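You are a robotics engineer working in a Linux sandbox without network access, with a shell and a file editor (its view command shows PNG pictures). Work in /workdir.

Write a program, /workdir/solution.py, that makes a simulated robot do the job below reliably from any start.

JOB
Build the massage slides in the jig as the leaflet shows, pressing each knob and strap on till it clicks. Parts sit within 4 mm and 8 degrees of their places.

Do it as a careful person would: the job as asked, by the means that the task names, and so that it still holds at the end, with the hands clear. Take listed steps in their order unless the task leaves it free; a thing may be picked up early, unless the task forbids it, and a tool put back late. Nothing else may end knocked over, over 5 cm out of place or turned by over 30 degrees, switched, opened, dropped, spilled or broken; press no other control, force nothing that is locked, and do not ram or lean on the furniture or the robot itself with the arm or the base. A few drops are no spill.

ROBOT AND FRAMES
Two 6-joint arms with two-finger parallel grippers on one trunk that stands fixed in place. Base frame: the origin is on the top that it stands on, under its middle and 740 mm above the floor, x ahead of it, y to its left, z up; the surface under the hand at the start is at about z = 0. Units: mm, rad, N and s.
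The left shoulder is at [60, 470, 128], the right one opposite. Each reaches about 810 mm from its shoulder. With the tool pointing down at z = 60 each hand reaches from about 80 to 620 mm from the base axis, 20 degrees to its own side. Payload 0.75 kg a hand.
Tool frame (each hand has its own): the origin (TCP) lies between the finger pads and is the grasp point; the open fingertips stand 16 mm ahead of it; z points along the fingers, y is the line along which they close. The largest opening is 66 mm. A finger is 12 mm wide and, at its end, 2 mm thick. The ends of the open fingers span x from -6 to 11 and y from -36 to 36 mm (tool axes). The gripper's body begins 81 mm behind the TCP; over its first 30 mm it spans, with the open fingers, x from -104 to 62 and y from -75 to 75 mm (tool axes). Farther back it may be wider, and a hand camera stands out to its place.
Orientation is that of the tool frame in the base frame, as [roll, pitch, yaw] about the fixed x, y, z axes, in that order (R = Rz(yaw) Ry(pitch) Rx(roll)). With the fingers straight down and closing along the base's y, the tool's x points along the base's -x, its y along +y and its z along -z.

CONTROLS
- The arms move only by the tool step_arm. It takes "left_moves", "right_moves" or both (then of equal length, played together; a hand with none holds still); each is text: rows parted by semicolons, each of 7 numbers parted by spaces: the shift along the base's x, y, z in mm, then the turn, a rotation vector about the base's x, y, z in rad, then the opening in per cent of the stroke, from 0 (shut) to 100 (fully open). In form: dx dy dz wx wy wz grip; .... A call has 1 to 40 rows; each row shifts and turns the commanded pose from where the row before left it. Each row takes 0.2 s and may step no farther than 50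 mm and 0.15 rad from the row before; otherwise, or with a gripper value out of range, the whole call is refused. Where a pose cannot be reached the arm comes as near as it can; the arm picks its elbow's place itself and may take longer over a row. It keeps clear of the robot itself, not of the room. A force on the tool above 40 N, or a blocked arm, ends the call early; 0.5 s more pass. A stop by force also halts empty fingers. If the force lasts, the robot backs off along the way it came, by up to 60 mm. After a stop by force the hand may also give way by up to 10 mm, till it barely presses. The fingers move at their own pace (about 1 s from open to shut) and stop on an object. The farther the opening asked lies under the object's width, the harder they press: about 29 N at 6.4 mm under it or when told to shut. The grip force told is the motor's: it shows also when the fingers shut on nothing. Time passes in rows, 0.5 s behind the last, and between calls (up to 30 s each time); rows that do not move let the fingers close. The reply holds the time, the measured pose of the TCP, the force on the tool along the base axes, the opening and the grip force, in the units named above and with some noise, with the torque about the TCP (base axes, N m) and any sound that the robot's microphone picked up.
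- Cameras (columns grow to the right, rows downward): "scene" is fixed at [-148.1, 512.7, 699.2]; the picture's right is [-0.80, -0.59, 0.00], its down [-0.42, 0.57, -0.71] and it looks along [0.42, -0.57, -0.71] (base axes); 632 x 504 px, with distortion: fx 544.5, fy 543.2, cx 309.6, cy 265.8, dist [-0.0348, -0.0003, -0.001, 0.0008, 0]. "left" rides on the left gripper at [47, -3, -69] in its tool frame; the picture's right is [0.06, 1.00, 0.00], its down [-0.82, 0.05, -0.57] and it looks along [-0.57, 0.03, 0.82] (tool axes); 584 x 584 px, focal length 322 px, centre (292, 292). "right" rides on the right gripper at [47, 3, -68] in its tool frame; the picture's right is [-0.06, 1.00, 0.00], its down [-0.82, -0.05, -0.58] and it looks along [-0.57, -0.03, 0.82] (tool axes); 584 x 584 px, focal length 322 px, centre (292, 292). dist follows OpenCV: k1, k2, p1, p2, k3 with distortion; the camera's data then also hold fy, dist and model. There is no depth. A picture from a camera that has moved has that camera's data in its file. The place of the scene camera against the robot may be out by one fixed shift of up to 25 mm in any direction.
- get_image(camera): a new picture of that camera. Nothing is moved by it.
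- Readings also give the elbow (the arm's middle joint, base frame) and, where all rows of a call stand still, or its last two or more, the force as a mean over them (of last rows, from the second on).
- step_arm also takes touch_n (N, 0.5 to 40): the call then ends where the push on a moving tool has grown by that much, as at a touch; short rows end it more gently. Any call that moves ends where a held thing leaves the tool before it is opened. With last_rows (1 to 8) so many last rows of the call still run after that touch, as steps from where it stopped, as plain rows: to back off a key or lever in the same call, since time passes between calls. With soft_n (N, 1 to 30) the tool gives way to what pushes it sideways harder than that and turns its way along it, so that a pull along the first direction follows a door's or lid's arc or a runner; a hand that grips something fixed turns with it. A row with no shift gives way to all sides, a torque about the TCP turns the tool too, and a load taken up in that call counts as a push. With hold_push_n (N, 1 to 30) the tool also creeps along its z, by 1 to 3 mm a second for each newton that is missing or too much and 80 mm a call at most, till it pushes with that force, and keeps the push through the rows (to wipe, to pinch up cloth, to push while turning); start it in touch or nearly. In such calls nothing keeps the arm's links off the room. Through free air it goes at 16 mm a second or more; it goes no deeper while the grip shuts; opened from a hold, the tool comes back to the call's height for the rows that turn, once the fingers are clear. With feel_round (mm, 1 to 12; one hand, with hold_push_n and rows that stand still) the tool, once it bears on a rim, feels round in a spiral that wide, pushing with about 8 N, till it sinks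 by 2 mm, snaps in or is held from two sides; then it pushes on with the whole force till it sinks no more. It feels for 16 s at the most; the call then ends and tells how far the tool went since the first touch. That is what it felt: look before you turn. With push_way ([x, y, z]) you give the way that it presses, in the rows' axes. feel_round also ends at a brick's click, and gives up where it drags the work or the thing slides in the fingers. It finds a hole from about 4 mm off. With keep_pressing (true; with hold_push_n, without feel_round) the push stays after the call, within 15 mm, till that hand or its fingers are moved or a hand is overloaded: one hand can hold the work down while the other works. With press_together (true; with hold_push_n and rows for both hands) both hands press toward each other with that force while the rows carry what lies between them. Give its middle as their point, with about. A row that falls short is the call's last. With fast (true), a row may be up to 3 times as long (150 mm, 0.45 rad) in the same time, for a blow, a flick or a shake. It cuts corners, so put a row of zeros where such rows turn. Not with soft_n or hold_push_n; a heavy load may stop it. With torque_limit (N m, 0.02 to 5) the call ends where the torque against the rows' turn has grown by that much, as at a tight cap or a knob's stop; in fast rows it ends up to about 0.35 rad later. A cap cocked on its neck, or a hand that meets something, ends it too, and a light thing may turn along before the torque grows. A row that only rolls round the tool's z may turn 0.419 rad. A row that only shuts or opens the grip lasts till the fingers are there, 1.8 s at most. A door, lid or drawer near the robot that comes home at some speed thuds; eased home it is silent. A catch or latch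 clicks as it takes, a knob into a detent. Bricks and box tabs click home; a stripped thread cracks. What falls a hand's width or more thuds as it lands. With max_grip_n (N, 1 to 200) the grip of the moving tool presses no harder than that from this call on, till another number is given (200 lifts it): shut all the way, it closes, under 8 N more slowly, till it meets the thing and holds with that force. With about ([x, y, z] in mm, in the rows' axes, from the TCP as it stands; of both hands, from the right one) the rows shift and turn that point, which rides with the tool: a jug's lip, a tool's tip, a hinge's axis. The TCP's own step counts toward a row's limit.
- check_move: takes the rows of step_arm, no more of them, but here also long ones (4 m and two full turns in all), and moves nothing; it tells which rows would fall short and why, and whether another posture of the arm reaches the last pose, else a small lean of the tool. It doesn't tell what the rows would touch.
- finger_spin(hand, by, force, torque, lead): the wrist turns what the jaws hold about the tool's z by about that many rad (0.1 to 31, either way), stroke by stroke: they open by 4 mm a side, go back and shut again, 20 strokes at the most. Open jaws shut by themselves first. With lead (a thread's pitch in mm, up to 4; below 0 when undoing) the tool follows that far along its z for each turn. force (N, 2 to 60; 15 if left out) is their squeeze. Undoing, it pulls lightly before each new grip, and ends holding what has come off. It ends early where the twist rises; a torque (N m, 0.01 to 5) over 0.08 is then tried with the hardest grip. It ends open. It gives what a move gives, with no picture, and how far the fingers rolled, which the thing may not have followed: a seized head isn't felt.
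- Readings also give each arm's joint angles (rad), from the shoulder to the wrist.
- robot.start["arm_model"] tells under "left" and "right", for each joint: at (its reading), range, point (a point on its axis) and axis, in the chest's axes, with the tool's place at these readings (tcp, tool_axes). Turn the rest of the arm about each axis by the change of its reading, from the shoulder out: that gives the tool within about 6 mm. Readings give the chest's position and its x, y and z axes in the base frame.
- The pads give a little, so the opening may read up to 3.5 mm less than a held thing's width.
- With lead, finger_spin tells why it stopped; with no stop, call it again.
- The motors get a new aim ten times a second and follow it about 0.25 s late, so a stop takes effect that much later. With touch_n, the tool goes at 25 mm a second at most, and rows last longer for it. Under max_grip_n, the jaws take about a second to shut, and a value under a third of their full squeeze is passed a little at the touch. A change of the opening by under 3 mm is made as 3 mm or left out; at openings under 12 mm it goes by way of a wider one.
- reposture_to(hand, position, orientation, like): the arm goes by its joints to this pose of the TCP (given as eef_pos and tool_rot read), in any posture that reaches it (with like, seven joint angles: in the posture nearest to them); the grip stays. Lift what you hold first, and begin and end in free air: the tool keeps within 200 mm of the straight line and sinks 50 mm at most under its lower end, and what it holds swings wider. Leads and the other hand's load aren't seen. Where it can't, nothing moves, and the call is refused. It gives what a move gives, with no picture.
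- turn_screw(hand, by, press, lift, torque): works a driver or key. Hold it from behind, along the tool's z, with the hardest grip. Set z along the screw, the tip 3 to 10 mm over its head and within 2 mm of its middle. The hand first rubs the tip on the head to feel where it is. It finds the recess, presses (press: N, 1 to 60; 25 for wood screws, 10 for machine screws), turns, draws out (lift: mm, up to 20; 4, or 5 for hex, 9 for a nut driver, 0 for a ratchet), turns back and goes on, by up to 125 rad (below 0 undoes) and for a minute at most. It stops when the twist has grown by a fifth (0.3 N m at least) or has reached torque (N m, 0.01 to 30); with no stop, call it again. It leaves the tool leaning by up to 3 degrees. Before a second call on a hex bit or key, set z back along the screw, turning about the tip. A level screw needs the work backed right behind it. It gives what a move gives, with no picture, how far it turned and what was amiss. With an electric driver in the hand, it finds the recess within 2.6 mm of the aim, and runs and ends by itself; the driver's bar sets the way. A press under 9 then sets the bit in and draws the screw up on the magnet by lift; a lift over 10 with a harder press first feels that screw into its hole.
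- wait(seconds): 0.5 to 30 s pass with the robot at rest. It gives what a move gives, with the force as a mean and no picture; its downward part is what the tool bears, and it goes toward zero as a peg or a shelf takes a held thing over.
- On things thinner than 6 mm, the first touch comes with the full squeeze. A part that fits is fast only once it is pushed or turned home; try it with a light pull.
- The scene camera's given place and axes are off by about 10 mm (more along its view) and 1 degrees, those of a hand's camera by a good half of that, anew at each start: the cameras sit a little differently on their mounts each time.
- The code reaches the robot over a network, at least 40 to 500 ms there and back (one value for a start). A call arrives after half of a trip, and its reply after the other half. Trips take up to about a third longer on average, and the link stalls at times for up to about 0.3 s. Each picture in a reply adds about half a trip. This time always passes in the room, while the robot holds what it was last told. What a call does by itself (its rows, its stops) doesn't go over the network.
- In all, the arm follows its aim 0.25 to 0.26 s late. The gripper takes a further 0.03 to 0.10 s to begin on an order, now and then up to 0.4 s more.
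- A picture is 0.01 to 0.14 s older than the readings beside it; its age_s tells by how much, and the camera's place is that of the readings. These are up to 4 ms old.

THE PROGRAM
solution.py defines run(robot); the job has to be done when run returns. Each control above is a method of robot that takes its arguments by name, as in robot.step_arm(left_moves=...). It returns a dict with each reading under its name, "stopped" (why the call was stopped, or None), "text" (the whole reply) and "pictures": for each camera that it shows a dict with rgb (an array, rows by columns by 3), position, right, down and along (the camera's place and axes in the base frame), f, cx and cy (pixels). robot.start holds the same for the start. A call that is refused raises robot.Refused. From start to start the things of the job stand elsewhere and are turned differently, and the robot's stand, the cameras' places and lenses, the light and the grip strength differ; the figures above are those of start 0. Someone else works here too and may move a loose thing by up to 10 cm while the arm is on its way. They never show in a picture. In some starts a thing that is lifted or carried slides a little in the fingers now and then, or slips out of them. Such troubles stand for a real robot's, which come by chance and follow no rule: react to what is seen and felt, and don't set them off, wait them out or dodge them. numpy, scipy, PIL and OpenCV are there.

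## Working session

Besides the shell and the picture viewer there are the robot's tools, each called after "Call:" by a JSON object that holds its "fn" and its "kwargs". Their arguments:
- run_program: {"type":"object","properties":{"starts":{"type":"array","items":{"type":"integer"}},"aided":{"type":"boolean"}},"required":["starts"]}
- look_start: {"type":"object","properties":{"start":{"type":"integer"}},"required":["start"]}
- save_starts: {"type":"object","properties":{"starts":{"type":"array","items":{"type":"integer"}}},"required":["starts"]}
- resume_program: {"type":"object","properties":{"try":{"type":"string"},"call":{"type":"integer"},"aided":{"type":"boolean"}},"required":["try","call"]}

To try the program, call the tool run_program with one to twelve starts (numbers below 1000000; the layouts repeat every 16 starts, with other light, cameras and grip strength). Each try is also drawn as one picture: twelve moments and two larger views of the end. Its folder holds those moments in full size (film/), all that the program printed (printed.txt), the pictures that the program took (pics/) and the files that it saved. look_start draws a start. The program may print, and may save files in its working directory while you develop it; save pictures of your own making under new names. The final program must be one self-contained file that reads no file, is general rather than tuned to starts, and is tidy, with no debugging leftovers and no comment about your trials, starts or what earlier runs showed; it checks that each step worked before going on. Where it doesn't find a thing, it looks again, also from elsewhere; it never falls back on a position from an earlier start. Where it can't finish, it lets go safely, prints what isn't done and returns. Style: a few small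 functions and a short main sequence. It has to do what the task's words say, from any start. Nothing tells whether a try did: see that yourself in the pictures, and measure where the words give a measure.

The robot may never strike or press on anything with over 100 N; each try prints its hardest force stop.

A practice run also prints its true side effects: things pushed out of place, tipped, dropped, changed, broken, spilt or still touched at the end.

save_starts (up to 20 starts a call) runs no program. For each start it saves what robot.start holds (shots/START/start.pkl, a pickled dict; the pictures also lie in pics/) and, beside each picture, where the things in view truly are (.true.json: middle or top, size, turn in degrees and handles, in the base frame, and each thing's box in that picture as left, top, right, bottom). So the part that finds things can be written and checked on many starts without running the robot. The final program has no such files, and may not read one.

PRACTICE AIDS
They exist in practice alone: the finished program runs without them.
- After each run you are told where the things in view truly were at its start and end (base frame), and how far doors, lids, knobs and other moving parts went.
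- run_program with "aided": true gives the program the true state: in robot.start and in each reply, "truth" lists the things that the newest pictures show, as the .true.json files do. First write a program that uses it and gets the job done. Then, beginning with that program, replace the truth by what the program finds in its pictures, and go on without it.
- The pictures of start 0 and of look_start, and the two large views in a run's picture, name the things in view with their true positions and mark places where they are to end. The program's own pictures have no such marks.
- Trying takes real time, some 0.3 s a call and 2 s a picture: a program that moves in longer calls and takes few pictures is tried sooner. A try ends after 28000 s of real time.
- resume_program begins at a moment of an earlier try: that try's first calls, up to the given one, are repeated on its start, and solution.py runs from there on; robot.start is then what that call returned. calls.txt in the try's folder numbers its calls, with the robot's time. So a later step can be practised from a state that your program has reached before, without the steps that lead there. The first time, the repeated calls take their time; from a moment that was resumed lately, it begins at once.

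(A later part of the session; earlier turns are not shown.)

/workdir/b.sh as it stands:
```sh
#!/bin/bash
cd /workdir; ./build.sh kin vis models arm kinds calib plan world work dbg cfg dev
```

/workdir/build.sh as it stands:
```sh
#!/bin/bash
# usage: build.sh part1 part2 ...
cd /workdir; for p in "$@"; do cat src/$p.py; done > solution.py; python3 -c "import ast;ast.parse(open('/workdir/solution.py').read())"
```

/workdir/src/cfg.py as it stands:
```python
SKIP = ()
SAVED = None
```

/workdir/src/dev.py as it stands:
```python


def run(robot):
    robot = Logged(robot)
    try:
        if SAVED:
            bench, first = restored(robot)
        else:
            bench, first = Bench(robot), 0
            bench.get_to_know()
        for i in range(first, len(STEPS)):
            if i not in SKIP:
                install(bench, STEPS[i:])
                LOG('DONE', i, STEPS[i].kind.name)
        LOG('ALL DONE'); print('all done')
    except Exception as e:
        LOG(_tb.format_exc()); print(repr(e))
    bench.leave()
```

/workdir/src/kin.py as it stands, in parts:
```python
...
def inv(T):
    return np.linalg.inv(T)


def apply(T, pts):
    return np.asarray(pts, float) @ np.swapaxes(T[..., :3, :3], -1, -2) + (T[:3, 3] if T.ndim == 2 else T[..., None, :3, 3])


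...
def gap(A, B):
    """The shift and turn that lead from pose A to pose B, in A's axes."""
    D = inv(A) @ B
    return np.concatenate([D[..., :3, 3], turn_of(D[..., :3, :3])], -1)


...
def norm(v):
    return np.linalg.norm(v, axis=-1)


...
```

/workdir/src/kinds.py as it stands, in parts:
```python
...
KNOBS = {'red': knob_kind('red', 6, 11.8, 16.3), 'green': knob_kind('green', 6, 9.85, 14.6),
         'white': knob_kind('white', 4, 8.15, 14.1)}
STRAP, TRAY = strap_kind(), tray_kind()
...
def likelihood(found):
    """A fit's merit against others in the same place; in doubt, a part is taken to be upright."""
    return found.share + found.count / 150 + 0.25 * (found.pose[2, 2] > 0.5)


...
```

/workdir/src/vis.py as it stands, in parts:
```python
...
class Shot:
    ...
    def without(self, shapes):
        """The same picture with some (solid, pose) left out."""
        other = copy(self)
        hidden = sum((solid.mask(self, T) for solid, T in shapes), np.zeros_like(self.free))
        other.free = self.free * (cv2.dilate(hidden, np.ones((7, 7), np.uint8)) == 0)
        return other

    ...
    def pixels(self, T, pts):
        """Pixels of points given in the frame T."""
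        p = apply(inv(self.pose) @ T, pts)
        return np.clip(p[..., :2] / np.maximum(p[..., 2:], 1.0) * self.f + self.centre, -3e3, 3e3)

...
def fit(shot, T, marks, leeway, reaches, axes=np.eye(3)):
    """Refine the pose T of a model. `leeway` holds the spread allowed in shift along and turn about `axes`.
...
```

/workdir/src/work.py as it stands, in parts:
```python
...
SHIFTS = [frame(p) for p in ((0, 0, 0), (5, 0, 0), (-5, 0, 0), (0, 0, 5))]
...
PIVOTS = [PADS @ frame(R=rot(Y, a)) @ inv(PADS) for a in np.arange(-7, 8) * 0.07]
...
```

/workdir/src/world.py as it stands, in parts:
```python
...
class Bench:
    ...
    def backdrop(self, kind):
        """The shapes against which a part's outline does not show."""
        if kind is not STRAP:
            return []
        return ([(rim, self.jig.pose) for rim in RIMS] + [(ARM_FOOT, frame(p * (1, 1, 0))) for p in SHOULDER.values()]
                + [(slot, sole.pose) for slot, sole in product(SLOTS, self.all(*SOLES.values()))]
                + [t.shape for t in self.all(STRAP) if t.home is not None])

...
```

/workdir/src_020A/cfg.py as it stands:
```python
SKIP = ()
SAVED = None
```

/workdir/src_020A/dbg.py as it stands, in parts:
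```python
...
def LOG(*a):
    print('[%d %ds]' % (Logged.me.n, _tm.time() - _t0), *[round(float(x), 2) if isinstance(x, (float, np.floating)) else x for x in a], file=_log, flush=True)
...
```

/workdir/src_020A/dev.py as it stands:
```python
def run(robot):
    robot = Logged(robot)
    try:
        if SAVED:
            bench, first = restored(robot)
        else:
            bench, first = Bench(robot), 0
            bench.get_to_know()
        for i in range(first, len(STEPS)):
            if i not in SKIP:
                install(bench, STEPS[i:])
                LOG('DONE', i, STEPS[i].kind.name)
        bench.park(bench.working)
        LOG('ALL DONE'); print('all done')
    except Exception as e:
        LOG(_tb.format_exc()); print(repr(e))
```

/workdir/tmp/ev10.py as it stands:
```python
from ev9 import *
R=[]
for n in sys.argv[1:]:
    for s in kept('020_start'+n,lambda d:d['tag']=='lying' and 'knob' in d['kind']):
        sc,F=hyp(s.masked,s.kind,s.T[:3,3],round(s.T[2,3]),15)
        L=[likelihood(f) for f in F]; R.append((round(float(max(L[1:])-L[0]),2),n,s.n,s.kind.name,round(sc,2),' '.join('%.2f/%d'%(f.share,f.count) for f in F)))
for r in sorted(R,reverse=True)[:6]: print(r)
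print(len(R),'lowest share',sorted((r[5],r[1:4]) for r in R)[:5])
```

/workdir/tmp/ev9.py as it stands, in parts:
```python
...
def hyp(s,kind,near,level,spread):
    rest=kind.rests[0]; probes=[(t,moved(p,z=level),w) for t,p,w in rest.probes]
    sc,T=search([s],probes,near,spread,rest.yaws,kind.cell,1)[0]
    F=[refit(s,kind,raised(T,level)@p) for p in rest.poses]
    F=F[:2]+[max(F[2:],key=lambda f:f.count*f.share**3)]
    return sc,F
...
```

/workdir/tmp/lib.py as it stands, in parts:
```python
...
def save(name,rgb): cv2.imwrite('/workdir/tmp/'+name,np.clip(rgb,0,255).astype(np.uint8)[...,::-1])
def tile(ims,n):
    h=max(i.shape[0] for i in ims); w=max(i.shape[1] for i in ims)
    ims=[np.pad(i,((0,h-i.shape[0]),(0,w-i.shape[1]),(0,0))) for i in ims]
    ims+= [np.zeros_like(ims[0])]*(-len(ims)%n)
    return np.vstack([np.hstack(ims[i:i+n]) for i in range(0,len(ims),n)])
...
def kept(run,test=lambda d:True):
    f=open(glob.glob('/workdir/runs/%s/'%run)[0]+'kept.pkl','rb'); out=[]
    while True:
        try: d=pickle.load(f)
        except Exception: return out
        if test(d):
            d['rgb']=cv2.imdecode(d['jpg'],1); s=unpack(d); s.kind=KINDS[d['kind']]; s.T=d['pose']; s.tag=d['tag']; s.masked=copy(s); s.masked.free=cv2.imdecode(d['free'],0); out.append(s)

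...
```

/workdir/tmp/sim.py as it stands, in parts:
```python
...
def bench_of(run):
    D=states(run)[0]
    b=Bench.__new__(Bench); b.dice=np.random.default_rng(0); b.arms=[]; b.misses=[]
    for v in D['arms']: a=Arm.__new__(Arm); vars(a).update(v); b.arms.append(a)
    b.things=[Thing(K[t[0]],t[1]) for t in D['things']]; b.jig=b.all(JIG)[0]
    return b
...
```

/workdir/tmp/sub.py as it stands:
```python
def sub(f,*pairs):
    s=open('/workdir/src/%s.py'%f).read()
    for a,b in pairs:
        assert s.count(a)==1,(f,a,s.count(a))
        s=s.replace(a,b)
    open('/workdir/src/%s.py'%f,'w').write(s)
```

```bash
cd /workdir/tmp; cat ev9.py; cat t1.py; cat v2.py; grep -n -B6 -A6 TROUBLE ../runs/023_start32/log.txt | cut -c1-220
```

```text
from lib import *
def hyp(s,kind,near,level,spread):
    rest=kind.rests[0]; probes=[(t,moved(p,z=level),w) for t,p,w in rest.probes]
    sc,T=search([s],probes,near,spread,rest.yaws,kind.cell,1)[0]
    F=[refit(s,kind,raised(T,level)@p) for p in rest.poses]
    F=F[:2]+[max(F[2:],key=lambda f:f.count*f.share**3)]
    return sc,F
if __name__=='__main__':
  for n in (1,2,6,9,15):
    for s in kept('022_start%d'%n,lambda d:d['tag'].startswith('drop') and 'knob' in d['kind']):
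        c=[t for t in s.truth if s.kind.name.split()[0] in t['name']]
        t=min(c,key=lambda t:norm((t['centre']-s.T[:3,3])[:2]))
        if t['centre'][2]>9 or (t['tilt']<20 and 'white' not in t['name']): continue
        t0=time.time(); sc,F=hyp(s,s.kind,np.array(t['centre'],float),0,40)
        print(n,s.n,s.kind.name[:3],'tilt',t['tilt'],'sc %.2f'%sc,' '.join('%.2f/%d'%(f.share,f.count) for f in F),'->',np.argmax([likelihood(f) for f in F]))
from ev9 import *
import lib,re
last=None
for s in kept('023_start38',lambda d:d['tag']=='base' and d['n']>260):
    c=[(t['centre'],t['tilt']) for t in s.truth if ('red' in t['name'] and norm(np.array(t['centre'][:2])-(227,-145))<9) or 'left-foot m' in t['name']]
    if c!=last: print(s.n,c)
    last=c
    if s.n>520: break
Z_=[]
for d in glob.glob('../runs/02[03]_*/log.txt'):
    L=open(d).read().split('\n')
    for i,l in enumerate(L):
        if 'plan' in l and 'knob' in l and re.search(r'np.int64\(0\)\) to',l):
            for m in L[i+1:i+6]:
                if ' held ' in m and 'left the' not in m: Z_.append(float(m.split(']')[-2].split()[-1])); break
print(len(Z_),np.percentile(Z_,[0,2,10,50,90,98,100]))
print([[round(t[1][2,3],1) for t in states(d.split('/')[-1])[0]['things'] if t[0]=='tray'] for d in glob.glob('../runs/023_*')])
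S=kept('023_start38',lambda d:d['tag']=='lying' and d['n']>350)[:8]
S+=[s for n,ns in ((1,(128,130,224,226)),(2,(130,132)),(15,(193,195,230,232))) for s in kept('022_start%d'%n,lambda d:d['n'] in ns and d['tag'][:4]=='drop')]
src=open('../src/kinds.py').read()
for r in (2.2,2.5,2.8):
    exec(src.replace('3.2, 60','%f, 60'%r),vars(lib)); o=[]
    for s in S:
        k=lib.KNOBS[s.kind.name.split()[0]]; c=min((np.array(t['centre'],float) for t in s.truth if s.kind.name.split()[0] in t['name']),key=lambda c:norm((c-s.T[:3,3])[:2]))
        sc,F=hyp(s.masked,k,c,4 if s.tag=='lying' else 0,20); L=[likelihood(f) for f in F]; o.append('%.2f'%(L[1]-max(L[0],L[2])))
    print(r,' '.join(o))
from lib import *
# v2.py run:n[:tag] ...  crops round the part
ims=[]; k=2; r=150
for a in sys.argv[1:]:
    if a[0]=='-': k,r=map(int,a[1:].split(',')); continue
    run,n,*tag=a.split(':'); lo,*hi=map(int,n.split('-')); hi=hi[0] if hi else lo
    for s in kept(run,lambda d:lo<=d['n']<=hi and (d['tag'] in tag if tag else d['tag']!='base')):
        im=crop(draw_found(s,s.T,marks_of(s),k=k),s.pixels(s.T,(0,0,5))*k,r)
        cv2.putText(im,'%s %d %s'%(run[9:],s.n,s.tag),(5,18),0,0.6,(0,0,255),2); ims.append(im)
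save('m.png',tile(ims,min(len(ims),1560//(2*r))))
48-[99 519s]    down -3 [-0.   -1.44  0.05] [-4.6 -7.5  9. ]
49-[103 522s]   lying right sole 1.0 229 [-0.64 -0.93  0.58 -0.01 -0.01 -0.01] truth (array([3.18, 4.86, 5.09]), 0)
50-[103 522s]   seated 0.91 104 [ 0.58 -1.38 -1.21 -0.   -0.   -0.  ]
51-[103 522s] DONE 0 right sole
52-[103 522s]   plan left sole 0 cost 0.55 0.36 grip (np.int64(0), np.int64(0)) to 1 [319.28 -51.76  30.71] -91.28
53-[109 530s]   lying left sole 0.05 25 [-3.1   0.73 -2.22 -0.01  0.01  0.02] truth None
54:[109 530s] TROUBLE the left sole is not where it was
55-[109 530s]   hunt ['left sole'] [276.63 304.07   0.  ]
56-[111 532s]   found left sole [330.22 370.86  12.  ] 1.0 449 truth (array([-3.22,  8.14,  3.  ]), 0)
57-[111 532s]   plan left sole 0 cost 0.62 0.95 grip (np.int64(0), np.int64(3)) to 1 [319.28 -51.76  30.71] -91.28
58-[113 535s]   lying left sole 1.0 244 [ 1.84  0.57  0.84 -0.01 -0.   -0.  ] truth (array([-2.75,  6.27,  2.15]), 0)
59-[117 537s]   gripped 45.1 [1.5 0.3 6.1] [ 0.5   0.34 -0.27 -0.    0.    0.  ]
60-[119 539s]   held 1.0 [ 0.17  0.59 -1.27 -0.02 -0.    0.01] [44.79  0.24  5.95] open 45.1
--
468-[758 1110s]    down 10 [-0.83 -1.95 14.  ] [-0.8  1.7  1.8]
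469-[759 1110s]    down 6 [-1.58 -0.09  6.39] [-0.3  0.8  1.4]
470-[760 1111s]    down 3 [-0.7  -0.5   2.37] [-0.7  3.1  2.2]
471-[761 1111s]    down 0 [-1.07 -0.62  1.99] [0.2 0.9 1.3]
472-[762 1112s]    down -3 [-0.95 -0.25 -1.68] [-0.1 -1.6  3.1]
473-[766 1115s]   lying strap 0.0 0 [ 0.  0.  0.  0.  0. -0.] truth (array([3.9 , 5.18, 2.18]), 0)
474:[766 1115s] TROUBLE the strap is not where it was
475-[766 1115s]   hunt ['strap'] [ 109.1  -269.18    0.  ]
476-[771 1125s]   found strap [ 107.42 -263.14   33.2 ] 1.0 166 truth (array([ 5.58, -0.86,  1.8 ]), 0)
477-[771 1125s]   plan strap 0 cost 0.27 0.13 grip (np.int64(1), np.int64(0)) to 1 [359.47 -51.62  30.96] -90.96
478-[774 1127s]   lying strap 1.0 154 [ 0.22 -0.07 -0.04 -0.   -0.02  0.  ] truth (array([ 5.8 , -0.87,  1.85]), 0)
479-[777 1129s]   gripped 23.1 [ 0.6  0.8 10. ] [-0.24 -0.37 -0.21 -0.   -0.   -0.  ]
480-[779 1130s]   held 1.0 [-0.15  0.07 -0.47  0.    0.    0.  ] [ 2.7   0.11 61.08] open 23.1
```

```bash
cd /workdir/tmp; for r in 35 45 47 37 39; do echo == $r; grep -n -B3 -A4 TROUBLE ../runs/023_start$r/log.txt | cut -c1-200; done; python3 v2.py -1,292 023_start32:766 023_start35:697 023_start45:606 023_start47:136
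```

```text
== 35
86-[157 584s]   plan red knob 0 cost 0.04 0.03 grip (np.int64(1), np.int64(0)) to 1 [ 356.16 -137.62   29.47] -90.36
87-[159 586s]   lying red knob 1.0 48 [ 0.88  0.75 -0.01  0.    0.   -0.02] truth (array([ 7.99,  0.22, -1.14]), 0)
88-[162 588s]   gripped 0.0 [ 0.1 -0.1  3. ] [ 0.32 -0.06 -0.02 -0.    0.    0.  ]
89:[162 588s] TROUBLE the fingers shut beside the red knob
90-[166 590s]   hunt ['red knob'] [ 283.67 -357.36    0.  ]
91-[168 592s]   found red knob [ 240.67 -369.66   13.15] 1.0 48 truth (array([ 8.33,  0.66, -1.15]), 0)
92-[168 592s]   plan red knob 0 cost 0.53 0.53 grip (np.int64(1), np.int64(0)) to 1 [ 356.16 -137.62   29.47] -90.36
93-[170 594s]   lying red knob 1.0 48 [0.44 0.7  0.01 0.   0.   0.02] truth (array([ 7.88, -0.03, -1.16]), 0)
--
451-[692 1057s]    down 0 [-0.    0.4   0.24] [-0.1  0.3  2.6]
452-[693 1058s]    down -3 [-0.   -0.19  0.09] [-0.1  3.2  4.1]
453-[697 1061s]   lying strap 0.0 0 [ 0.  0.  0. -0. -0. -0.] truth (array([ 8.95, -0.27,  0.41]), 0)
454:[697 1061s] TROUBLE the strap is not where it was
455-[697 1061s]   hunt ['strap'] [ 110.05 -261.73    0.  ]
456-[702 1071s]   found strap [ 111.69 -261.     36.15] 0.96 158 truth (array([ 7.31, -1.  , -1.15]), 0)
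457-[702 1071s]   plan strap 0 cost 0.27 0.15 grip (np.int64(1), np.int64(0)) to 1 [354.78 -47.98  30.31] -91.01
458-[704 1073s]   lying strap 1.0 142 [ 1.    0.84 -0.33  0.   -0.01 -0.  ] truth (array([ 6.49, -1.85, -0.83]), 0)
== 45
374-[601 947s]    down 10 [ 0.19  0.32 11.83] [-2.6  6.   6.7]
375-[602 948s]    down 6 [ 0.28 -0.03 11.42] [-1.   2.8 13.7]
376-[606 951s]   lying strap 0.21 29 [-0.62 -5.95 -3.22  0.   -0.    0.02] truth None
377:[606 951s] TROUBLE the strap is not where it was
378-[606 951s]   hunt ['strap'] [ 150.23 -677.87    0.  ]
379-[608 954s]   found strap [ 127.21 -638.15   27.02] 0.9 186 truth None
380-[608 954s]   plan strap 0 cost inf inf grip (np.int64(0), np.int64(0)) to 1 [ 364.51 -255.45   30.27] -90.52
381-[608 957s]   plan strap 700 cost 1.04 14.43 grip (np.int64(1), np.int64(12)) to 624 [ 492.   -718.08   25.8 ] -90.0
== 47
51-[107 517s] DONE 0 right sole
52-[107 517s]   plan left sole 0 cost 0.05 0.22 grip (np.int64(0), np.int64(0)) to 1 [313.82  48.93  29.92] -91.0
53-[111 525s]   lying left sole 0.04 19 [ 5.88 -9.35  0.    0.01 -0.01  0.1 ] truth None
54:[111 525s] TROUBLE the left sole is not where it was
55-[111 525s]   hunt ['left sole'] [340.24 372.97   0.  ]
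56-[113 527s]   found left sole [390.78 320.4   11.25] 0.93 487 truth (array([-1.78,  6.6 ,  3.75]), 0)
57-[113 527s]   plan left sole 0 cost 0.57 0.72 grip (np.int64(0), np.int64(0)) to 1 [313.82  48.93  29.92] -91.0
58-[115 529s]   lying left sole 0.95 454 [-0.16  0.02 -0.27  0.   -0.    0.  ] truth (array([-1.83,  6.46,  4.02]), 0)
--
69-[132 545s]    down -3 [ 1.73 -1.74  0.21] [ 0.2 -1.   2.3]
70-[136 549s]   lying left sole 0.95 459 [-0.38  1.89  0.12  0.   -0.    0.  ] truth (array([4.26, 5.72, 4.96]), 0)
71-[136 549s]   seated 0.68 92 [-0.16 -3.28  2.21 -0.    0.01  0.01]
72:[136 549s] TROUBLE the left sole does not lie flat in its pocket
73-[136 549s]   plan left sole 0 cost 0.25 0.25 grip (np.int64(1), np.int64(0)) to 1 [313.82  48.93  29.92] -91.0
74-[141 558s]   lying left sole 0.94 452 [-0.86 -1.03 -1.03 -0.    0.    0.  ] truth (array([5.3 , 4.8 , 5.99]), 0)
75-[145 560s]   gripped 45.1 [-0.2  1.9  7.9] [ 0.92  0.42  0.24 -0.    0.   -0.  ]
76-[147 562s]   held 0.93 [-0.34  0.51  0.1   0.    0.   -0.01] [-40.92  -0.75   3.87] open 45.1
== 37
282-[426 797s] DONE 13 green knob
283-[426 797s]   plan white knob 0 cost 0.02 0.02 grip (np.int64(1), np.int64(0)) to 1 [ 298.28 -348.07   30.53] -88.79
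284-[428 800s]   lying white knob 0.0 0 [0. 0. 0. 0. 0. 0.] truth None
285:[428 800s] TROUBLE the white knob is not where it was
286-[428 800s]   hunt ['white knob'] [ 258.75 -520.43    0.  ]
287-[430 805s]   found white knob [ 347.49 -493.22   12.05] 0.97 78 truth (array([-4.49, -5.78, -1.05]), 0)
288-[430 805s]   plan white knob 0 cost 0.52 0.52 grip (np.int64(1), np.int64(0)) to 1 [ 298.28 -348.07   30.53] -88.79
289-[433 808s]   lying white knob 0.99 79 [ 0.82 -0.04 -0.03  0.   -0.    0.01] truth (array([-5.31, -5.72, -1.01]), 0)
== 39
102-[190 605s] DONE 3 red knob
103-[190 605s]   plan red knob 0 cost 0.05 0.04 grip (np.int64(1), np.int64(0)) to 1 [ 397.03 -134.14   30.31] -89.12
104-[192 607s]   lying red knob 0.0 0 [-0.  0.  0.  0. -0. -0.] truth (array([-39.49, -36.68,  -0.14]), 0)
105:[192 607s] TROUBLE the red knob is not where it was
106-[192 607s]   hunt ['red knob'] [ 341.49 -281.32    0.  ]
107-[194 609s]   found red knob [ 298.33 -313.56   12.13] 1.0 63 truth (array([ 3.67, -4.44, -0.13]), 0)
108-[194 609s]   plan red knob 0 cost 0.57 0.54 grip (np.int64(1), np.int64(0)) to 1 [ 397.03 -134.14   30.31] -89.12
109-[196 611s]   lying red knob 1.0 45 [-0.49 -0.71 -0.02  0.   -0.   -0.02] truth (array([ 4.15, -3.73, -0.11]), 0)
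```

View /workdir/tmp/m.png

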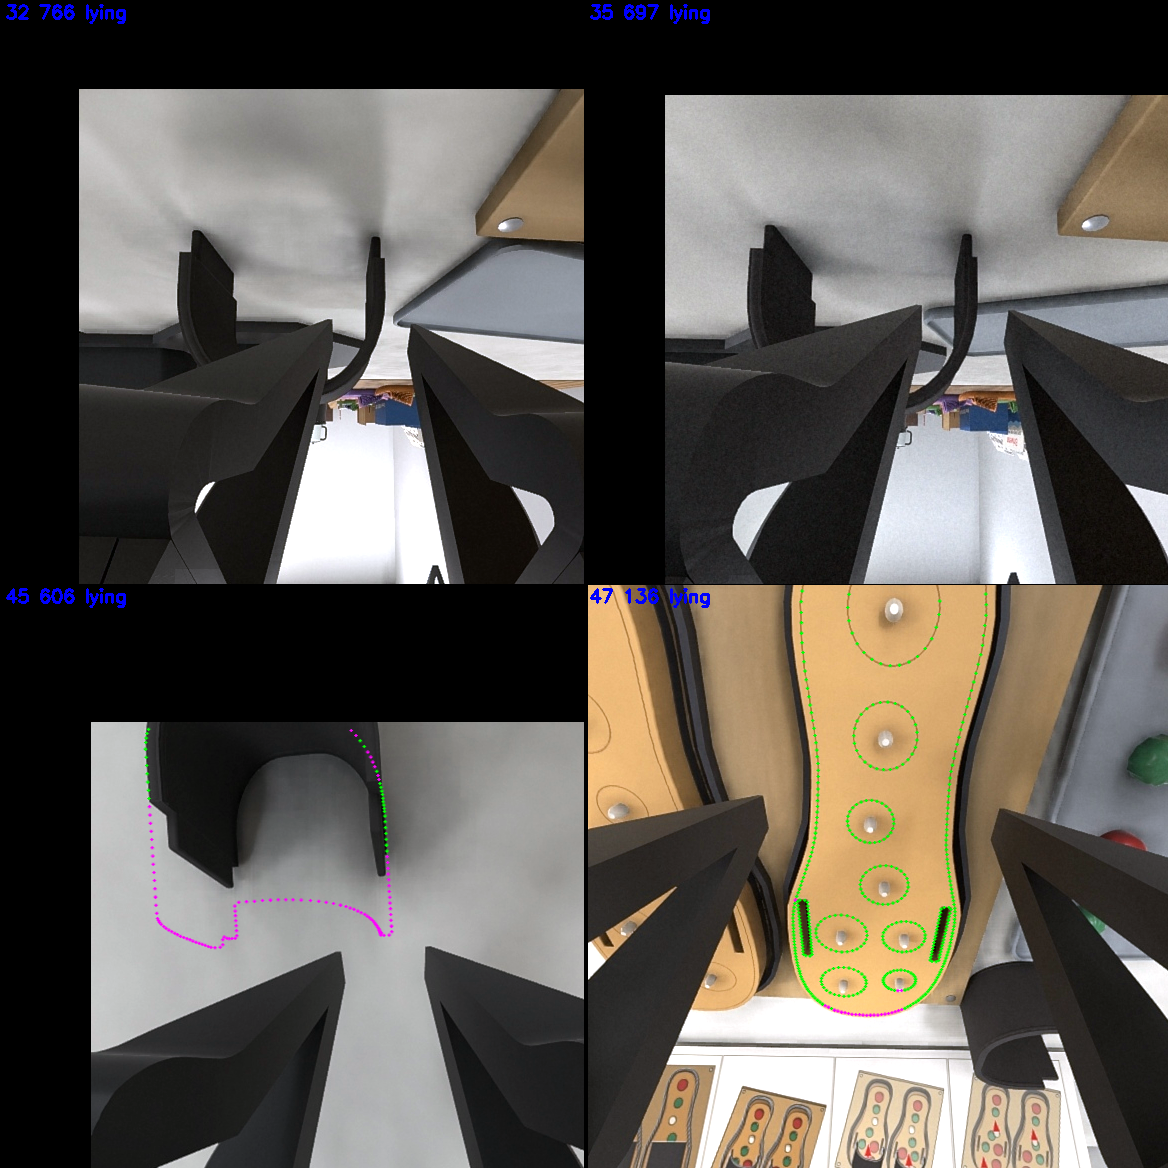

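```bash
cd /workdir/tmp; sed -n 358,400p ../runs/023_start45/log.txt | cut -c1-200; python3 v2.py -1,260 023_start45:585-605
```

```text
[577 920s]    down 2.5 [0.54 0.5  3.47] [0.7 1.8 2.4]
[578 921s]    down 0.0 [-0.42  0.48  0.28] [-2.2 -1.   4.4]
[579 922s]    push [-0.4   0.49  0.08] [ 1.6  2.9 13.1]
[580 923s]    said: ['heard: snap']
[580 923s]    push [-0.55  0.8  -0.72] [-0.1  0.2 14.2]
[583 924s] DONE 17 white knob
[583 925s]   plan strap 0 cost inf inf grip (np.int64(0), np.int64(0)) to 1 [ 364.51 -255.45   30.27] -90.52
[583 927s]   plan strap 700 cost 1.77 6.52 grip (np.int64(1), np.int64(46)) to 118 [ 150.   -678.08   13.  ] -150.0
[585 930s]   lying strap 1.0 162 [ 0.39 -1.34 -2.25 -0.   -0.02 -0.  ] truth None
[591 933s]   gripped 3.6 [4.2 2.8 0. ] [-0.4  -0.41 -0.73 -0.01 -0.01  0.01]
[593 936s]   slid? 0.88 1.0
[593 936s]   held 1.0 [ 0.63 -0.03 -2.16  0.15  0.01 -0.  ] [  6.89 -36.73  26.8 ] open 6.5
[598 945s]   slid? 0.89 1.0
[598 945s]   held 1.0 [ 0.23 -0.32  6.08 -0.36  0.   -0.01] [ 12.07 -37.05  23.61] open 3.6
[599 946s]    down 20 [-0.72 -0.66 19.85] [ 3.4 -6.8 -2.2]
[600 947s]    down 14 [ 0.18 -0.05 13.67] [ 4.  -6.9 -2.4]
[601 947s]    down 10 [ 0.19  0.32 11.83] [-2.6  6.   6.7]
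[602 948s]    down 6 [ 0.28 -0.03 11.42] [-1.   2.8 13.7]
[606 951s]   lying strap 0.21 29 [-0.62 -5.95 -3.22  0.   -0.    0.02] truth None
[606 951s] TROUBLE the strap is not where it was
[606 951s]   hunt ['strap'] [ 150.23 -677.87    0.  ]
[608 954s]   found strap [ 127.21 -638.15   27.02] 0.9 186 truth None
[608 954s]   plan strap 0 cost inf inf grip (np.int64(0), np.int64(0)) to 1 [ 364.51 -255.45   30.27] -90.52
[608 957s]   plan strap 700 cost 1.04 14.43 grip (np.int64(1), np.int64(12)) to 624 [ 492.   -718.08   25.8 ] -90.0
[612 960s]   lying strap 0.97 226 [-0.12  0.32 -0.52 -0.01  0.    0.  ] truth None
[619 963s]   gripped 4.1 [-1.9  3.4 -0.2] [ 0.14 -0.63  0.21  0.    0.    0.01]
[621 966s]   slid? 0.98 0.99
[621 966s]   held 0.98 [-2.47 -0.4   3.18  0.    0.11 -0.01] [-14.41  43.49  26.97] open 4.1
[626 977s]   slid? 0.99 0.99
[626 977s]   held 0.99 [ 0.08  0.   -0.13 -0.   -0.    0.  ] [-14.57  43.47  26.97] open 4.1
[627 978s]    down 20 [ 0.45 -0.73 21.27] [ 2.1 -1.   3.5]
[628 979s]    down 14 [-0.25 -1.34 14.85] [ 1.7 -0.9  2.3]
[629 979s]    down 10 [-0.49  0.1   9.5 ] [ 1.9 -0.9  2.3]
[630 980s]    down 6 [-0.46 -0.56  3.46] [-3.4  2.6  0.5]
[631 980s]    down 3 [-0.46 -0.56  2.96] [-1.1  1.7 -0.5]
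[632 981s]    down 0 [ 0.27 -0.32  0.16] [ 2.7 -2.2  2.6]
[633 982s]    down -3 [ 0.87 -0.6  -1.59] [ 5.1 -2.8  9.1]
[637 984s]   lying strap 0.94 220 [-1.02  0.53  0.34 -0.01  0.01 -0.  ] truth None
[637 984s]   plan strap 0 cost inf inf grip (np.int64(0), np.int64(0)) to 1 [ 364.51 -255.45   30.27] -90.52
[637 987s]   plan strap 700 cost 1.83 6.51 grip (np.int64(1), np.int64(50)) to 7 [ 230.   -598.08   13.  ] -150.0
[639 991s]   lying strap 1.0 161 [-0.09  0.08 -1.61  0.    0.01  0.  ] truth None
[647 995s]   gripped 3.6 [-4.9  5.4  0.6] [-0.58 -0.58  0.74 -0.01  0.01  0.01]
[649 998s]   slid? 1.0 1.0
```

View /workdir/tmp/m.png

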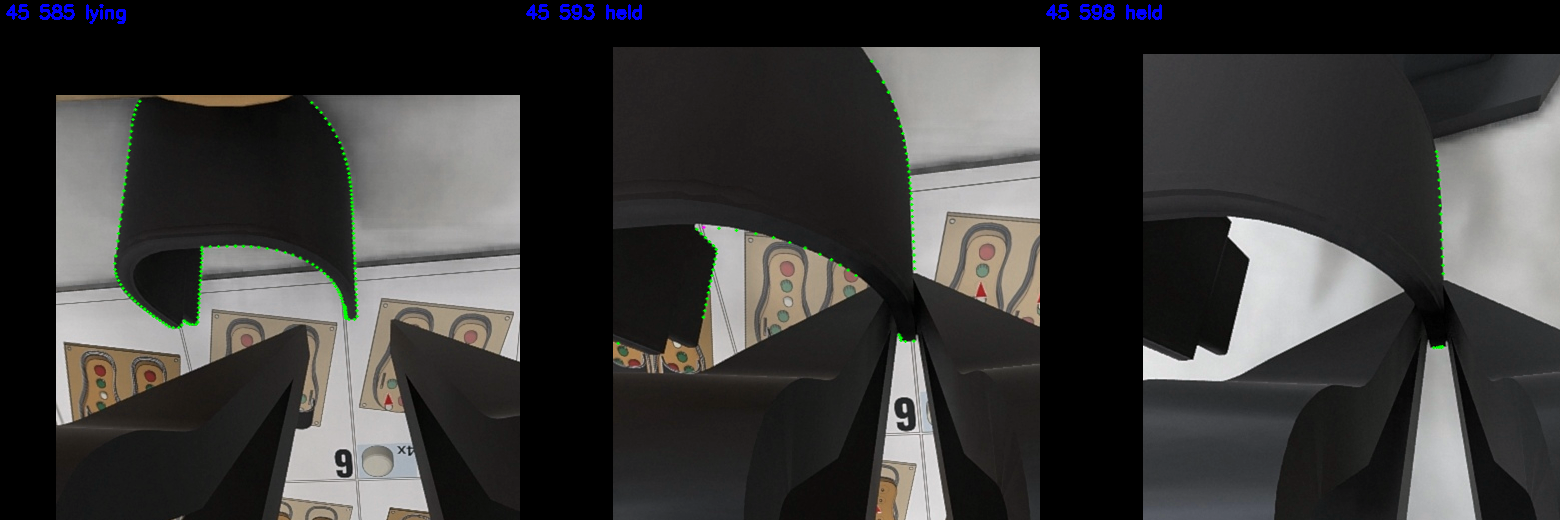

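```bash
cd /workdir/tmp; cat > e8.py <<'EOF'
from sub import sub
sub('vis',
("""        for quad in (shot.pixels(T, self.quads[norm(self.normals) > 1e-6]) * 8).astype(np.int32):
""","""        ahead = (apply(inv(shot.pose) @ T, self.quads)[..., 2] > 20).any(2)
        for quad in (shot.pixels(T, self.quads[ahead & (norm(self.normals) > 1e-6)]) * 8).astype(np.int32):
"""))
sub('work',("norm(off[:2]) > 3.2","norm(off[:2]) > 4.5"))
EOF
python3 e8.py
cat > t3.py <<'EOF'
from sim import *
ims=[]
for run,n in (('023_start45',598),('023_start32',766),('023_start35',697)):
    b=bench_of(run)
    s=kept(run,lambda d:d['n']==n)[0]
    for view in (s.masked,s.without(b.backdrop(STRAP))):
        im=s.rgb.copy(); im[view.free==0]=im[view.free==0]*0.5+(100,0,0); ims.append(im[::2,::2])
save('m.png',tile(ims,6))
EOF
python3 t3.py
```

```text
(no output)
```

View /workdir/tmp/m.png

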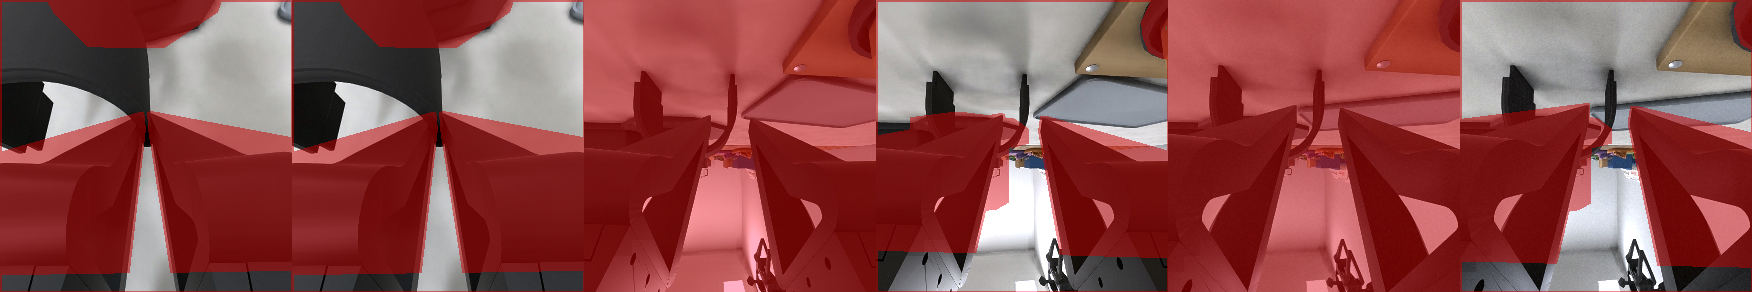

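```bash
cd /workdir/tmp; cat ev4.py
```

```text
from lib import *
class FakeArm: pass
def replay(s,held,measured):
    e=Errand.__new__(Errand); e.kind=s.kind; e.held=held; e.measured=measured; e.thing=Thing(s.kind,s.T)
    a=FakeArm(); a.look=lambda:s.masked; a.grip=0; a.opening=s.opening; e.arm=a
    sq=s.d['squash']; e.hop=Hop(a,Grip(None,sq[1],0,0,sq[0],sq[1]>5),None,None,None,0)
    e.bench=FakeArm(); e.bench.backdrop=lambda k:[]
    import lib; out=[]; lib.LOG=lambda *a:out.append(a)
    try: e.find_held()
    except Trouble as t: pass
    return [o for o in out if 'held' in o[0]][0][1],len(out)>1,gap(held,e.held)
if __name__=='__main__':
  for run in sys.argv[1:]:
    R={}
    for s in kept(run,lambda d:d['tag']=='held'):
        m,multi,g=replay(s,inv(s.tool)@s.T,True); R.setdefault(s.kind.name,[]).append('%.2f%s'%(m,'*' if multi else ''))
    print(run)
    for k,v in R.items(): print('  ',k,' '.join(v))
```

```bash
cd /workdir/tmp; cat > t3.py <<'EOF'
from sim import *
import lib
run='023_start45'
b=bench_of(run)
s0,s=kept(run,lambda d:d['n'] in (593,598))
held=inv(s0.tool)@s0.T
view=s.masked
R=[]
for slide in [shift @ pivot for shift, pivot in product(SHIFTS, PIVOTS)]:
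    f=fit(view,s.tool@slide@held,STRAP.marks,(3,1.5,2.5,.1,.1,.1),(20,16,12,8,5,3,2),s.tool[:3,:3])
    R.append((round(f.share,2),f.count,gap(held,inv(s.tool)@f.pose)))
for r in sorted(R,key=lambda r:-r[0])[:25]: print(r)
# counts in all strap held pictures
for d in sorted(glob.glob('../runs/023_*')):
    o=[]
    for s in kept(d.split('/')[-1],lambda d:d['tag']=='held' and d['kind']=='strap' and d['squash'][0] is None):
        f=fit(s.masked,s.T,STRAP.marks,(3,1.5,2.5,.1,.1,.1),(3,2),s.tool[:3,:3]); o.append('%.2f/%d'%(f.share,f.count))
    print(d[-2:],' '.join(o))
EOF
python3 t3.py
```

```text
(np.float64(1.0), 20, array([ 0.26, -0.72,  4.27, -0.28,  0.01, -0.01]))
(np.float64(1.0), 19, array([ 0.24, -0.44,  5.12, -0.34,  0.01, -0.01]))
(np.float64(1.0), 23, array([ 0.23, -0.32,  6.08, -0.36,  0.  , -0.01]))
(np.float64(1.0), 18, array([ 0.14, -2.63, 10.32, -0.45, -0.01, -0.01]))
(np.float64(1.0), 20, array([ 0.3 , -1.31,  2.42, -0.27, -0.  , -0.01]))
(np.float64(1.0), 20, array([ 0.25, -1.03,  3.25, -0.34,  0.  , -0.01]))
(np.float64(1.0), 24, array([ 0.29, -3.35,  2.69, -0.44,  0.01, -0.01]))
(np.float64(0.98), 56, array([ 0.39, -0.26, -0.66,  0.05,  0.01, -0.01]))
(np.float64(0.97), 57, array([ 0.41, -0.28, -0.74,  0.05,  0.01, -0.01]))
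(np.float64(0.97), 56, array([ 0.38, -0.24, -0.59,  0.05,  0.01, -0.01]))
(np.float64(0.97), 56, array([ 0.33, -0.19, -0.39,  0.04,  0.01, -0.01]))
(np.float64(0.97), 57, array([ 0.41, -0.37, -0.97,  0.05,  0.  , -0.01]))
(np.float64(0.97), 57, array([ 0.42, -0.52, -1.17,  0.04,  0.  , -0.  ]))
(np.float64(0.95), 19, array([ 0.18, -1.6 ,  8.43, -0.45, -0.02, -0.  ]))
(np.float64(0.95), 56, array([ 0.43, -0.67, -1.57,  0.04, -0.01, -0.  ]))
(np.float64(0.95), 56, array([ 0.42, -0.65, -1.5 ,  0.04, -0.  , -0.  ]))
(np.float64(0.95), 19, array([ 0.26, -4.21,  4.74, -0.51, -0.01, -0.01]))
(np.float64(0.93), 56, array([-0.03, -0.62,  1.17,  0.02,  0.04,  0.  ]))
(np.float64(0.9), 18, array([ 0.3 , -4.24,  2.1 , -0.35,  0.01, -0.01]))
(np.float64(0.89), 31, array([ 0.11, -0.54,  4.05, -0.21,  0.07, -0.02]))
(np.float64(0.88), 15, array([ 0.15, -2.31,  8.96, -0.37,  0.  , -0.01]))
(np.float64(0.88), 29, array([ 0.46, -2.61, -0.52, -0.2 , -0.01, -0.01]))
(np.float64(0.87), 52, array([ 0.64,  0.15, -3.94,  0.08, -0.05, -0.02]))
(np.float64(0.84), 21, array([ 0.26,  1.88, -1.33, -0.16, -0.03, -0.01]))
(np.float64(0.82), 32, array([-0.01, -2.33,  7.82, -0.32,  0.07, -0.03]))
32 0.98/104 0.99/105 1.00/51 0.98/51 1.00/119 1.00/121 1.00/60 1.00/47
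34 0.97/60 0.97/58 1.00/27 1.00/27
35 0.97/113 0.98/114 1.00/40 1.00/40 1.00/48 0.00/0
37 1.00/88 1.00/88 0.99/105 0.99/105 0.94/49 0.98/52
38 
39 0.97/37 1.00/27 0.98/119 0.98/118 1.00/30 1.00/34
41 1.00/49 1.00/44 1.00/36 1.00/36
42 1.00/43 1.00/37 1.00/60 1.00/58
44 
45 0.99/68 1.00/25 0.99/133 0.99/133 1.00/43 1.00/39 1.00/50 1.00/46
46 0.98/119 0.98/119 1.00/76 1.00/76 1.00/94 0.98/91 0.95/57 0.98/59
47 1.00/29 1.00/27 1.00/52 0.94/49
```

```bash
cd /workdir/tmp; grep -l "left the" ../runs/*/log.txt; grep -h "left the" ../runs/023_start38/log.txt | cut -c1-400; cat > e8.py <<'EOF'
from sub import sub
sub('work',("min(1, found.count / 22), found.pose","min(1, found.count / enough), found.pose"),
("""        likely = (view.tone""","""        enough = 22 if kind in KNOBS.values() else 50
        likely = (view.tone"""))
sub('dbg',
("""            r = getattr(self._r, name)(**k); self.n += 1
""","""            r = self.dropped(k) if name == 'step_arm' else None
            r = r or getattr(self._r, name)(**k); self.n += 1
"""),
("""    def __getattr__(self, name):
""","""    def dropped(self, k):
        if not DROP or len(k) > 1: return None
        (key, text), = k.items(); side = key.split('_')[0]; rows = text.split(';')
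        if len(rows) < 7 or float(rows[0].split()[-1]) > 0 or self.last[side + '_grip_width'] < 2 or self.last[side + '_grip_width'] > 60: return None
        if not hasattr(self, 'dice') or callable(self.dice): self.dice = np.random.default_rng(int(abs(self.start['left_contact_force'][0] * 1e3 + self.start['right_eef_pos'][1] * 1e4)) + int(self.start['pictures']['left']['rgb'].sum()))
        if self.dice.random() > DROP: return None
        cut = self.dice.integers(1, len(rows))
        r = self._r.step_arm(**{key: ';'.join(rows[:cut] + ['0 0 0 0 0 0 0'])})
        LOG('DROP', r[side + '_eef_pos'], r[side + '_grip_width'])
        wide = min(100, (r[side + '_grip_width'] + 18) / .66)
        r = self._r.step_arm(**{key: ';'.join(['0 0 0 0 0 0 %f' % wide] * 4)})
        r = dict(self._r.step_arm(**{key: ';'.join(['0 0 0 0 0 0 0'] * 4)})); r['stopped'] = 'dropped'; self.n += 2
        return r
    def __getattr__(self, name):
"""))
EOF
python3 e8.py; cat resume.py
```

```text
../runs/020_start18/log.txt
../runs/023_start38/log.txt
[321 671s]    said: ['stopped in row 3 (right hand): the held thing left the tool; the commanded pose is now the measured one']
[339 684s]    said: ['stopped in row 6 (right hand): the held thing left the tool; the commanded pose is now the measured one']
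import sys,pickle,glob,base64,zlib
if len(sys.argv)<2 or sys.argv[1]=='-':
    open('/workdir/src/cfg.py','w').write('SKIP = %s\nSAVED = None\n'%(sys.argv[2] if len(sys.argv)>2 else '()')); sys.exit()
f=open(glob.glob('/workdir/runs/%s/'%sys.argv[1])[0]+'states.pkl','rb'); D=[]
while True:
    try: D.append(pickle.load(f))
    except Exception: break
if len(sys.argv)<3: print([(d['n'],d['job']) for d in D]); sys.exit()
S=[d for d in D if d['n']==int(sys.argv[2])][-1]
open('/workdir/src/cfg.py','w').write('SKIP = %s\nSAVED = %r\n'%(sys.argv[3] if len(sys.argv)>3 else '()',base64.b64encode(zlib.compress(pickle.dumps(S))).decode()))
```

```bash
cd /workdir/tmp; python3 ev9.py; python3 ev10.py 17 22; cat > t3.py <<'EOF'
from ev9 import *
S=kept('023_start38',lambda d:d['tag']=='lying' and d['n']>350)[:6]
for s in S:
    k=KNOBS['red']; c=min((np.array(t['centre'],float) for t in s.truth if 'red' in t['name']),key=lambda c:norm((c-s.T[:3,3])[:2]))
    sc,F=hyp(s.masked,k,c,4,20); print(s.n,[round(likelihood(f),2) for f in F])
EOF
python3 t3.py; python3 ev4.py 023_start46 | cut -c1-300
```

```text
1 128 whi tilt 180 sc 0.58 0.58/44 0.94/146 0.80/67 -> 1
1 130 whi tilt 180 sc 0.60 0.51/39 0.92/144 0.81/66 -> 1
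1 192 whi tilt 90 sc 0.98 0.65/52 0.30/47 0.90/71 -> 2
1 194 whi tilt 90 sc 0.99 0.70/56 0.33/52 1.00/79 -> 2
1 224 red tilt 175 sc 1.00 1.00/48 0.91/140 0.73/57 -> 1
1 226 red tilt 175 sc 1.00 1.00/45 0.75/115 0.76/61 -> 0
2 101 whi tilt 0 sc 0.93 1.00/76 0.53/82 0.80/66 -> 0
2 103 whi tilt 0 sc 0.92 1.00/76 0.60/94 0.85/70 -> 0
2 115 whi tilt 0 sc 0.98 1.00/76 0.54/84 0.77/64 -> 0
2 117 whi tilt 0 sc 0.99 0.99/75 0.53/82 0.85/68 -> 0
2 130 red tilt 180 sc 1.00 1.00/45 0.97/150 0.72/58 -> 1
2 132 red tilt 180 sc 1.00 1.00/45 0.92/141 0.70/58 -> 1
2 177 whi tilt 0 sc 0.97 0.91/69 0.44/69 0.78/58 -> 0
2 179 whi tilt 0 sc 0.95 0.83/63 0.41/64 0.77/63 -> 0
6 110 whi tilt 0 sc 0.85 0.91/69 0.44/69 0.71/59 -> 0
6 112 whi tilt 0 sc 0.96 0.78/59 0.38/59 0.80/59 -> 0
6 131 whi tilt 0 sc 0.89 0.88/67 0.54/85 0.81/58 -> 0
6 133 whi tilt 0 sc 0.93 0.84/64 0.46/72 0.84/67 -> 0
6 188 whi tilt 0 sc 1.00 0.61/49 0.36/57 0.63/50 -> 0
6 190 whi tilt 0 sc 0.83 0.62/50 0.41/65 0.73/54 -> 0
9 114 whi tilt 0 sc 0.97 0.83/63 0.30/47 0.66/53 -> 0
9 116 whi tilt 0 sc 0.94 0.92/70 0.46/71 0.69/51 -> 0
9 128 whi tilt 0 sc 0.92 0.97/74 0.51/79 0.74/59 -> 0
9 130 whi tilt 0 sc 0.98 0.87/66 0.43/67 0.72/59 -> 0
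15 126 whi tilt 90 sc 0.97 0.72/55 0.32/50 0.93/68 -> 2
15 128 whi tilt 90 sc 0.89 0.76/58 0.35/55 1.00/82 -> 2
15 193 whi tilt 170 sc 0.82 0.75/57 0.87/135 0.75/60 -> 1
15 195 whi tilt 170 sc 0.76 0.82/62 0.83/130 0.74/56 -> 1
15 230 red tilt 180 sc 0.81 1.00/78 1.00/154 0.85/68 -> 1
15 232 red tilt 180 sc 1.00 1.00/45 0.94/145 0.76/60 -> 1
(-0.18, '22', 399, 'green knob', 0.98, '0.78/35 0.38/59 0.71/55')
(-0.25, '22', 483, 'green knob', 0.97, '0.85/41 0.31/47 0.74/59')
(-0.28, '17', 480, 'green knob', 1.0, '0.83/40 0.41/63 0.71/54')
(-0.28, '17', 242, 'red knob', 0.98, '0.71/55 0.27/41 0.68/54')
(-0.31, '22', 348, 'green knob', 0.98, '0.88/43 0.38/59 0.73/55')
(-0.32, '17', 279, 'red knob', 1.0, '0.67/52 0.34/53 0.61/49')
34 lowest share [('0.67/52 0.34/53 0.61/49', ('17', 279, 'red knob')), ('0.71/55 0.27/41 0.68/54', ('17', 242, 'red knob')), ('0.78/35 0.38/59 0.71/55', ('22', 399, 'green knob')), ('0.82/64 0.27/42 0.61/48', ('17', 347, 'red knob')), ('0.83/40 0.41/63 0.71/54', ('17', 480, 'green knob'))]
351 [np.float64(1.24), np.float64(1.89), np.float64(1.18)]
404 [np.float64(1.31), np.float64(1.63), np.float64(1.18)]
474 [np.float64(1.32), np.float64(1.8), np.float64(1.03)]
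534 [np.float64(1.29), np.float64(1.65), np.float64(1.18)]
597 [np.float64(1.24), np.float64(1.85), np.float64(1.14)]
650 [np.float64(1.35), np.float64(1.62), np.float64(0.98)]
023_start46
   right sole 0.91 0.92 0.94
   left sole 0.91 0.90 0.92 0.95 0.96
   red knob 0.91 0.99 0.98 0.93 0.84 0.90 0.86 0.91 0.93 0.81 0.98 0.89 0.97 1.00 0.85 0.90 1.00 0.96 0.87
   green knob 0.83 0.90 0.88 0.83 0.87 0.85 0.82 0.85 0.78 1.00 0.92 0.97 1.00 0.97 0.95 1.00 1.00 0.92
   white knob 1.00 1.00 1.00 1.00 1.00 0.97 1.00 0.97 1.00 1.00 1.00 1.00
   strap 0.98* 0.97* 1.00* 1.00* 0.98 0.81 0.76 1.00* 0.98* 0.92* 1.00* 1.00 0.99 0.99
```

```bash
cd /workdir; sed -i 's/^def run(robot):/DROP = 0.12\ndef run(robot):/' src/dev.py; ./b.sh
```

```text
(no output)
```

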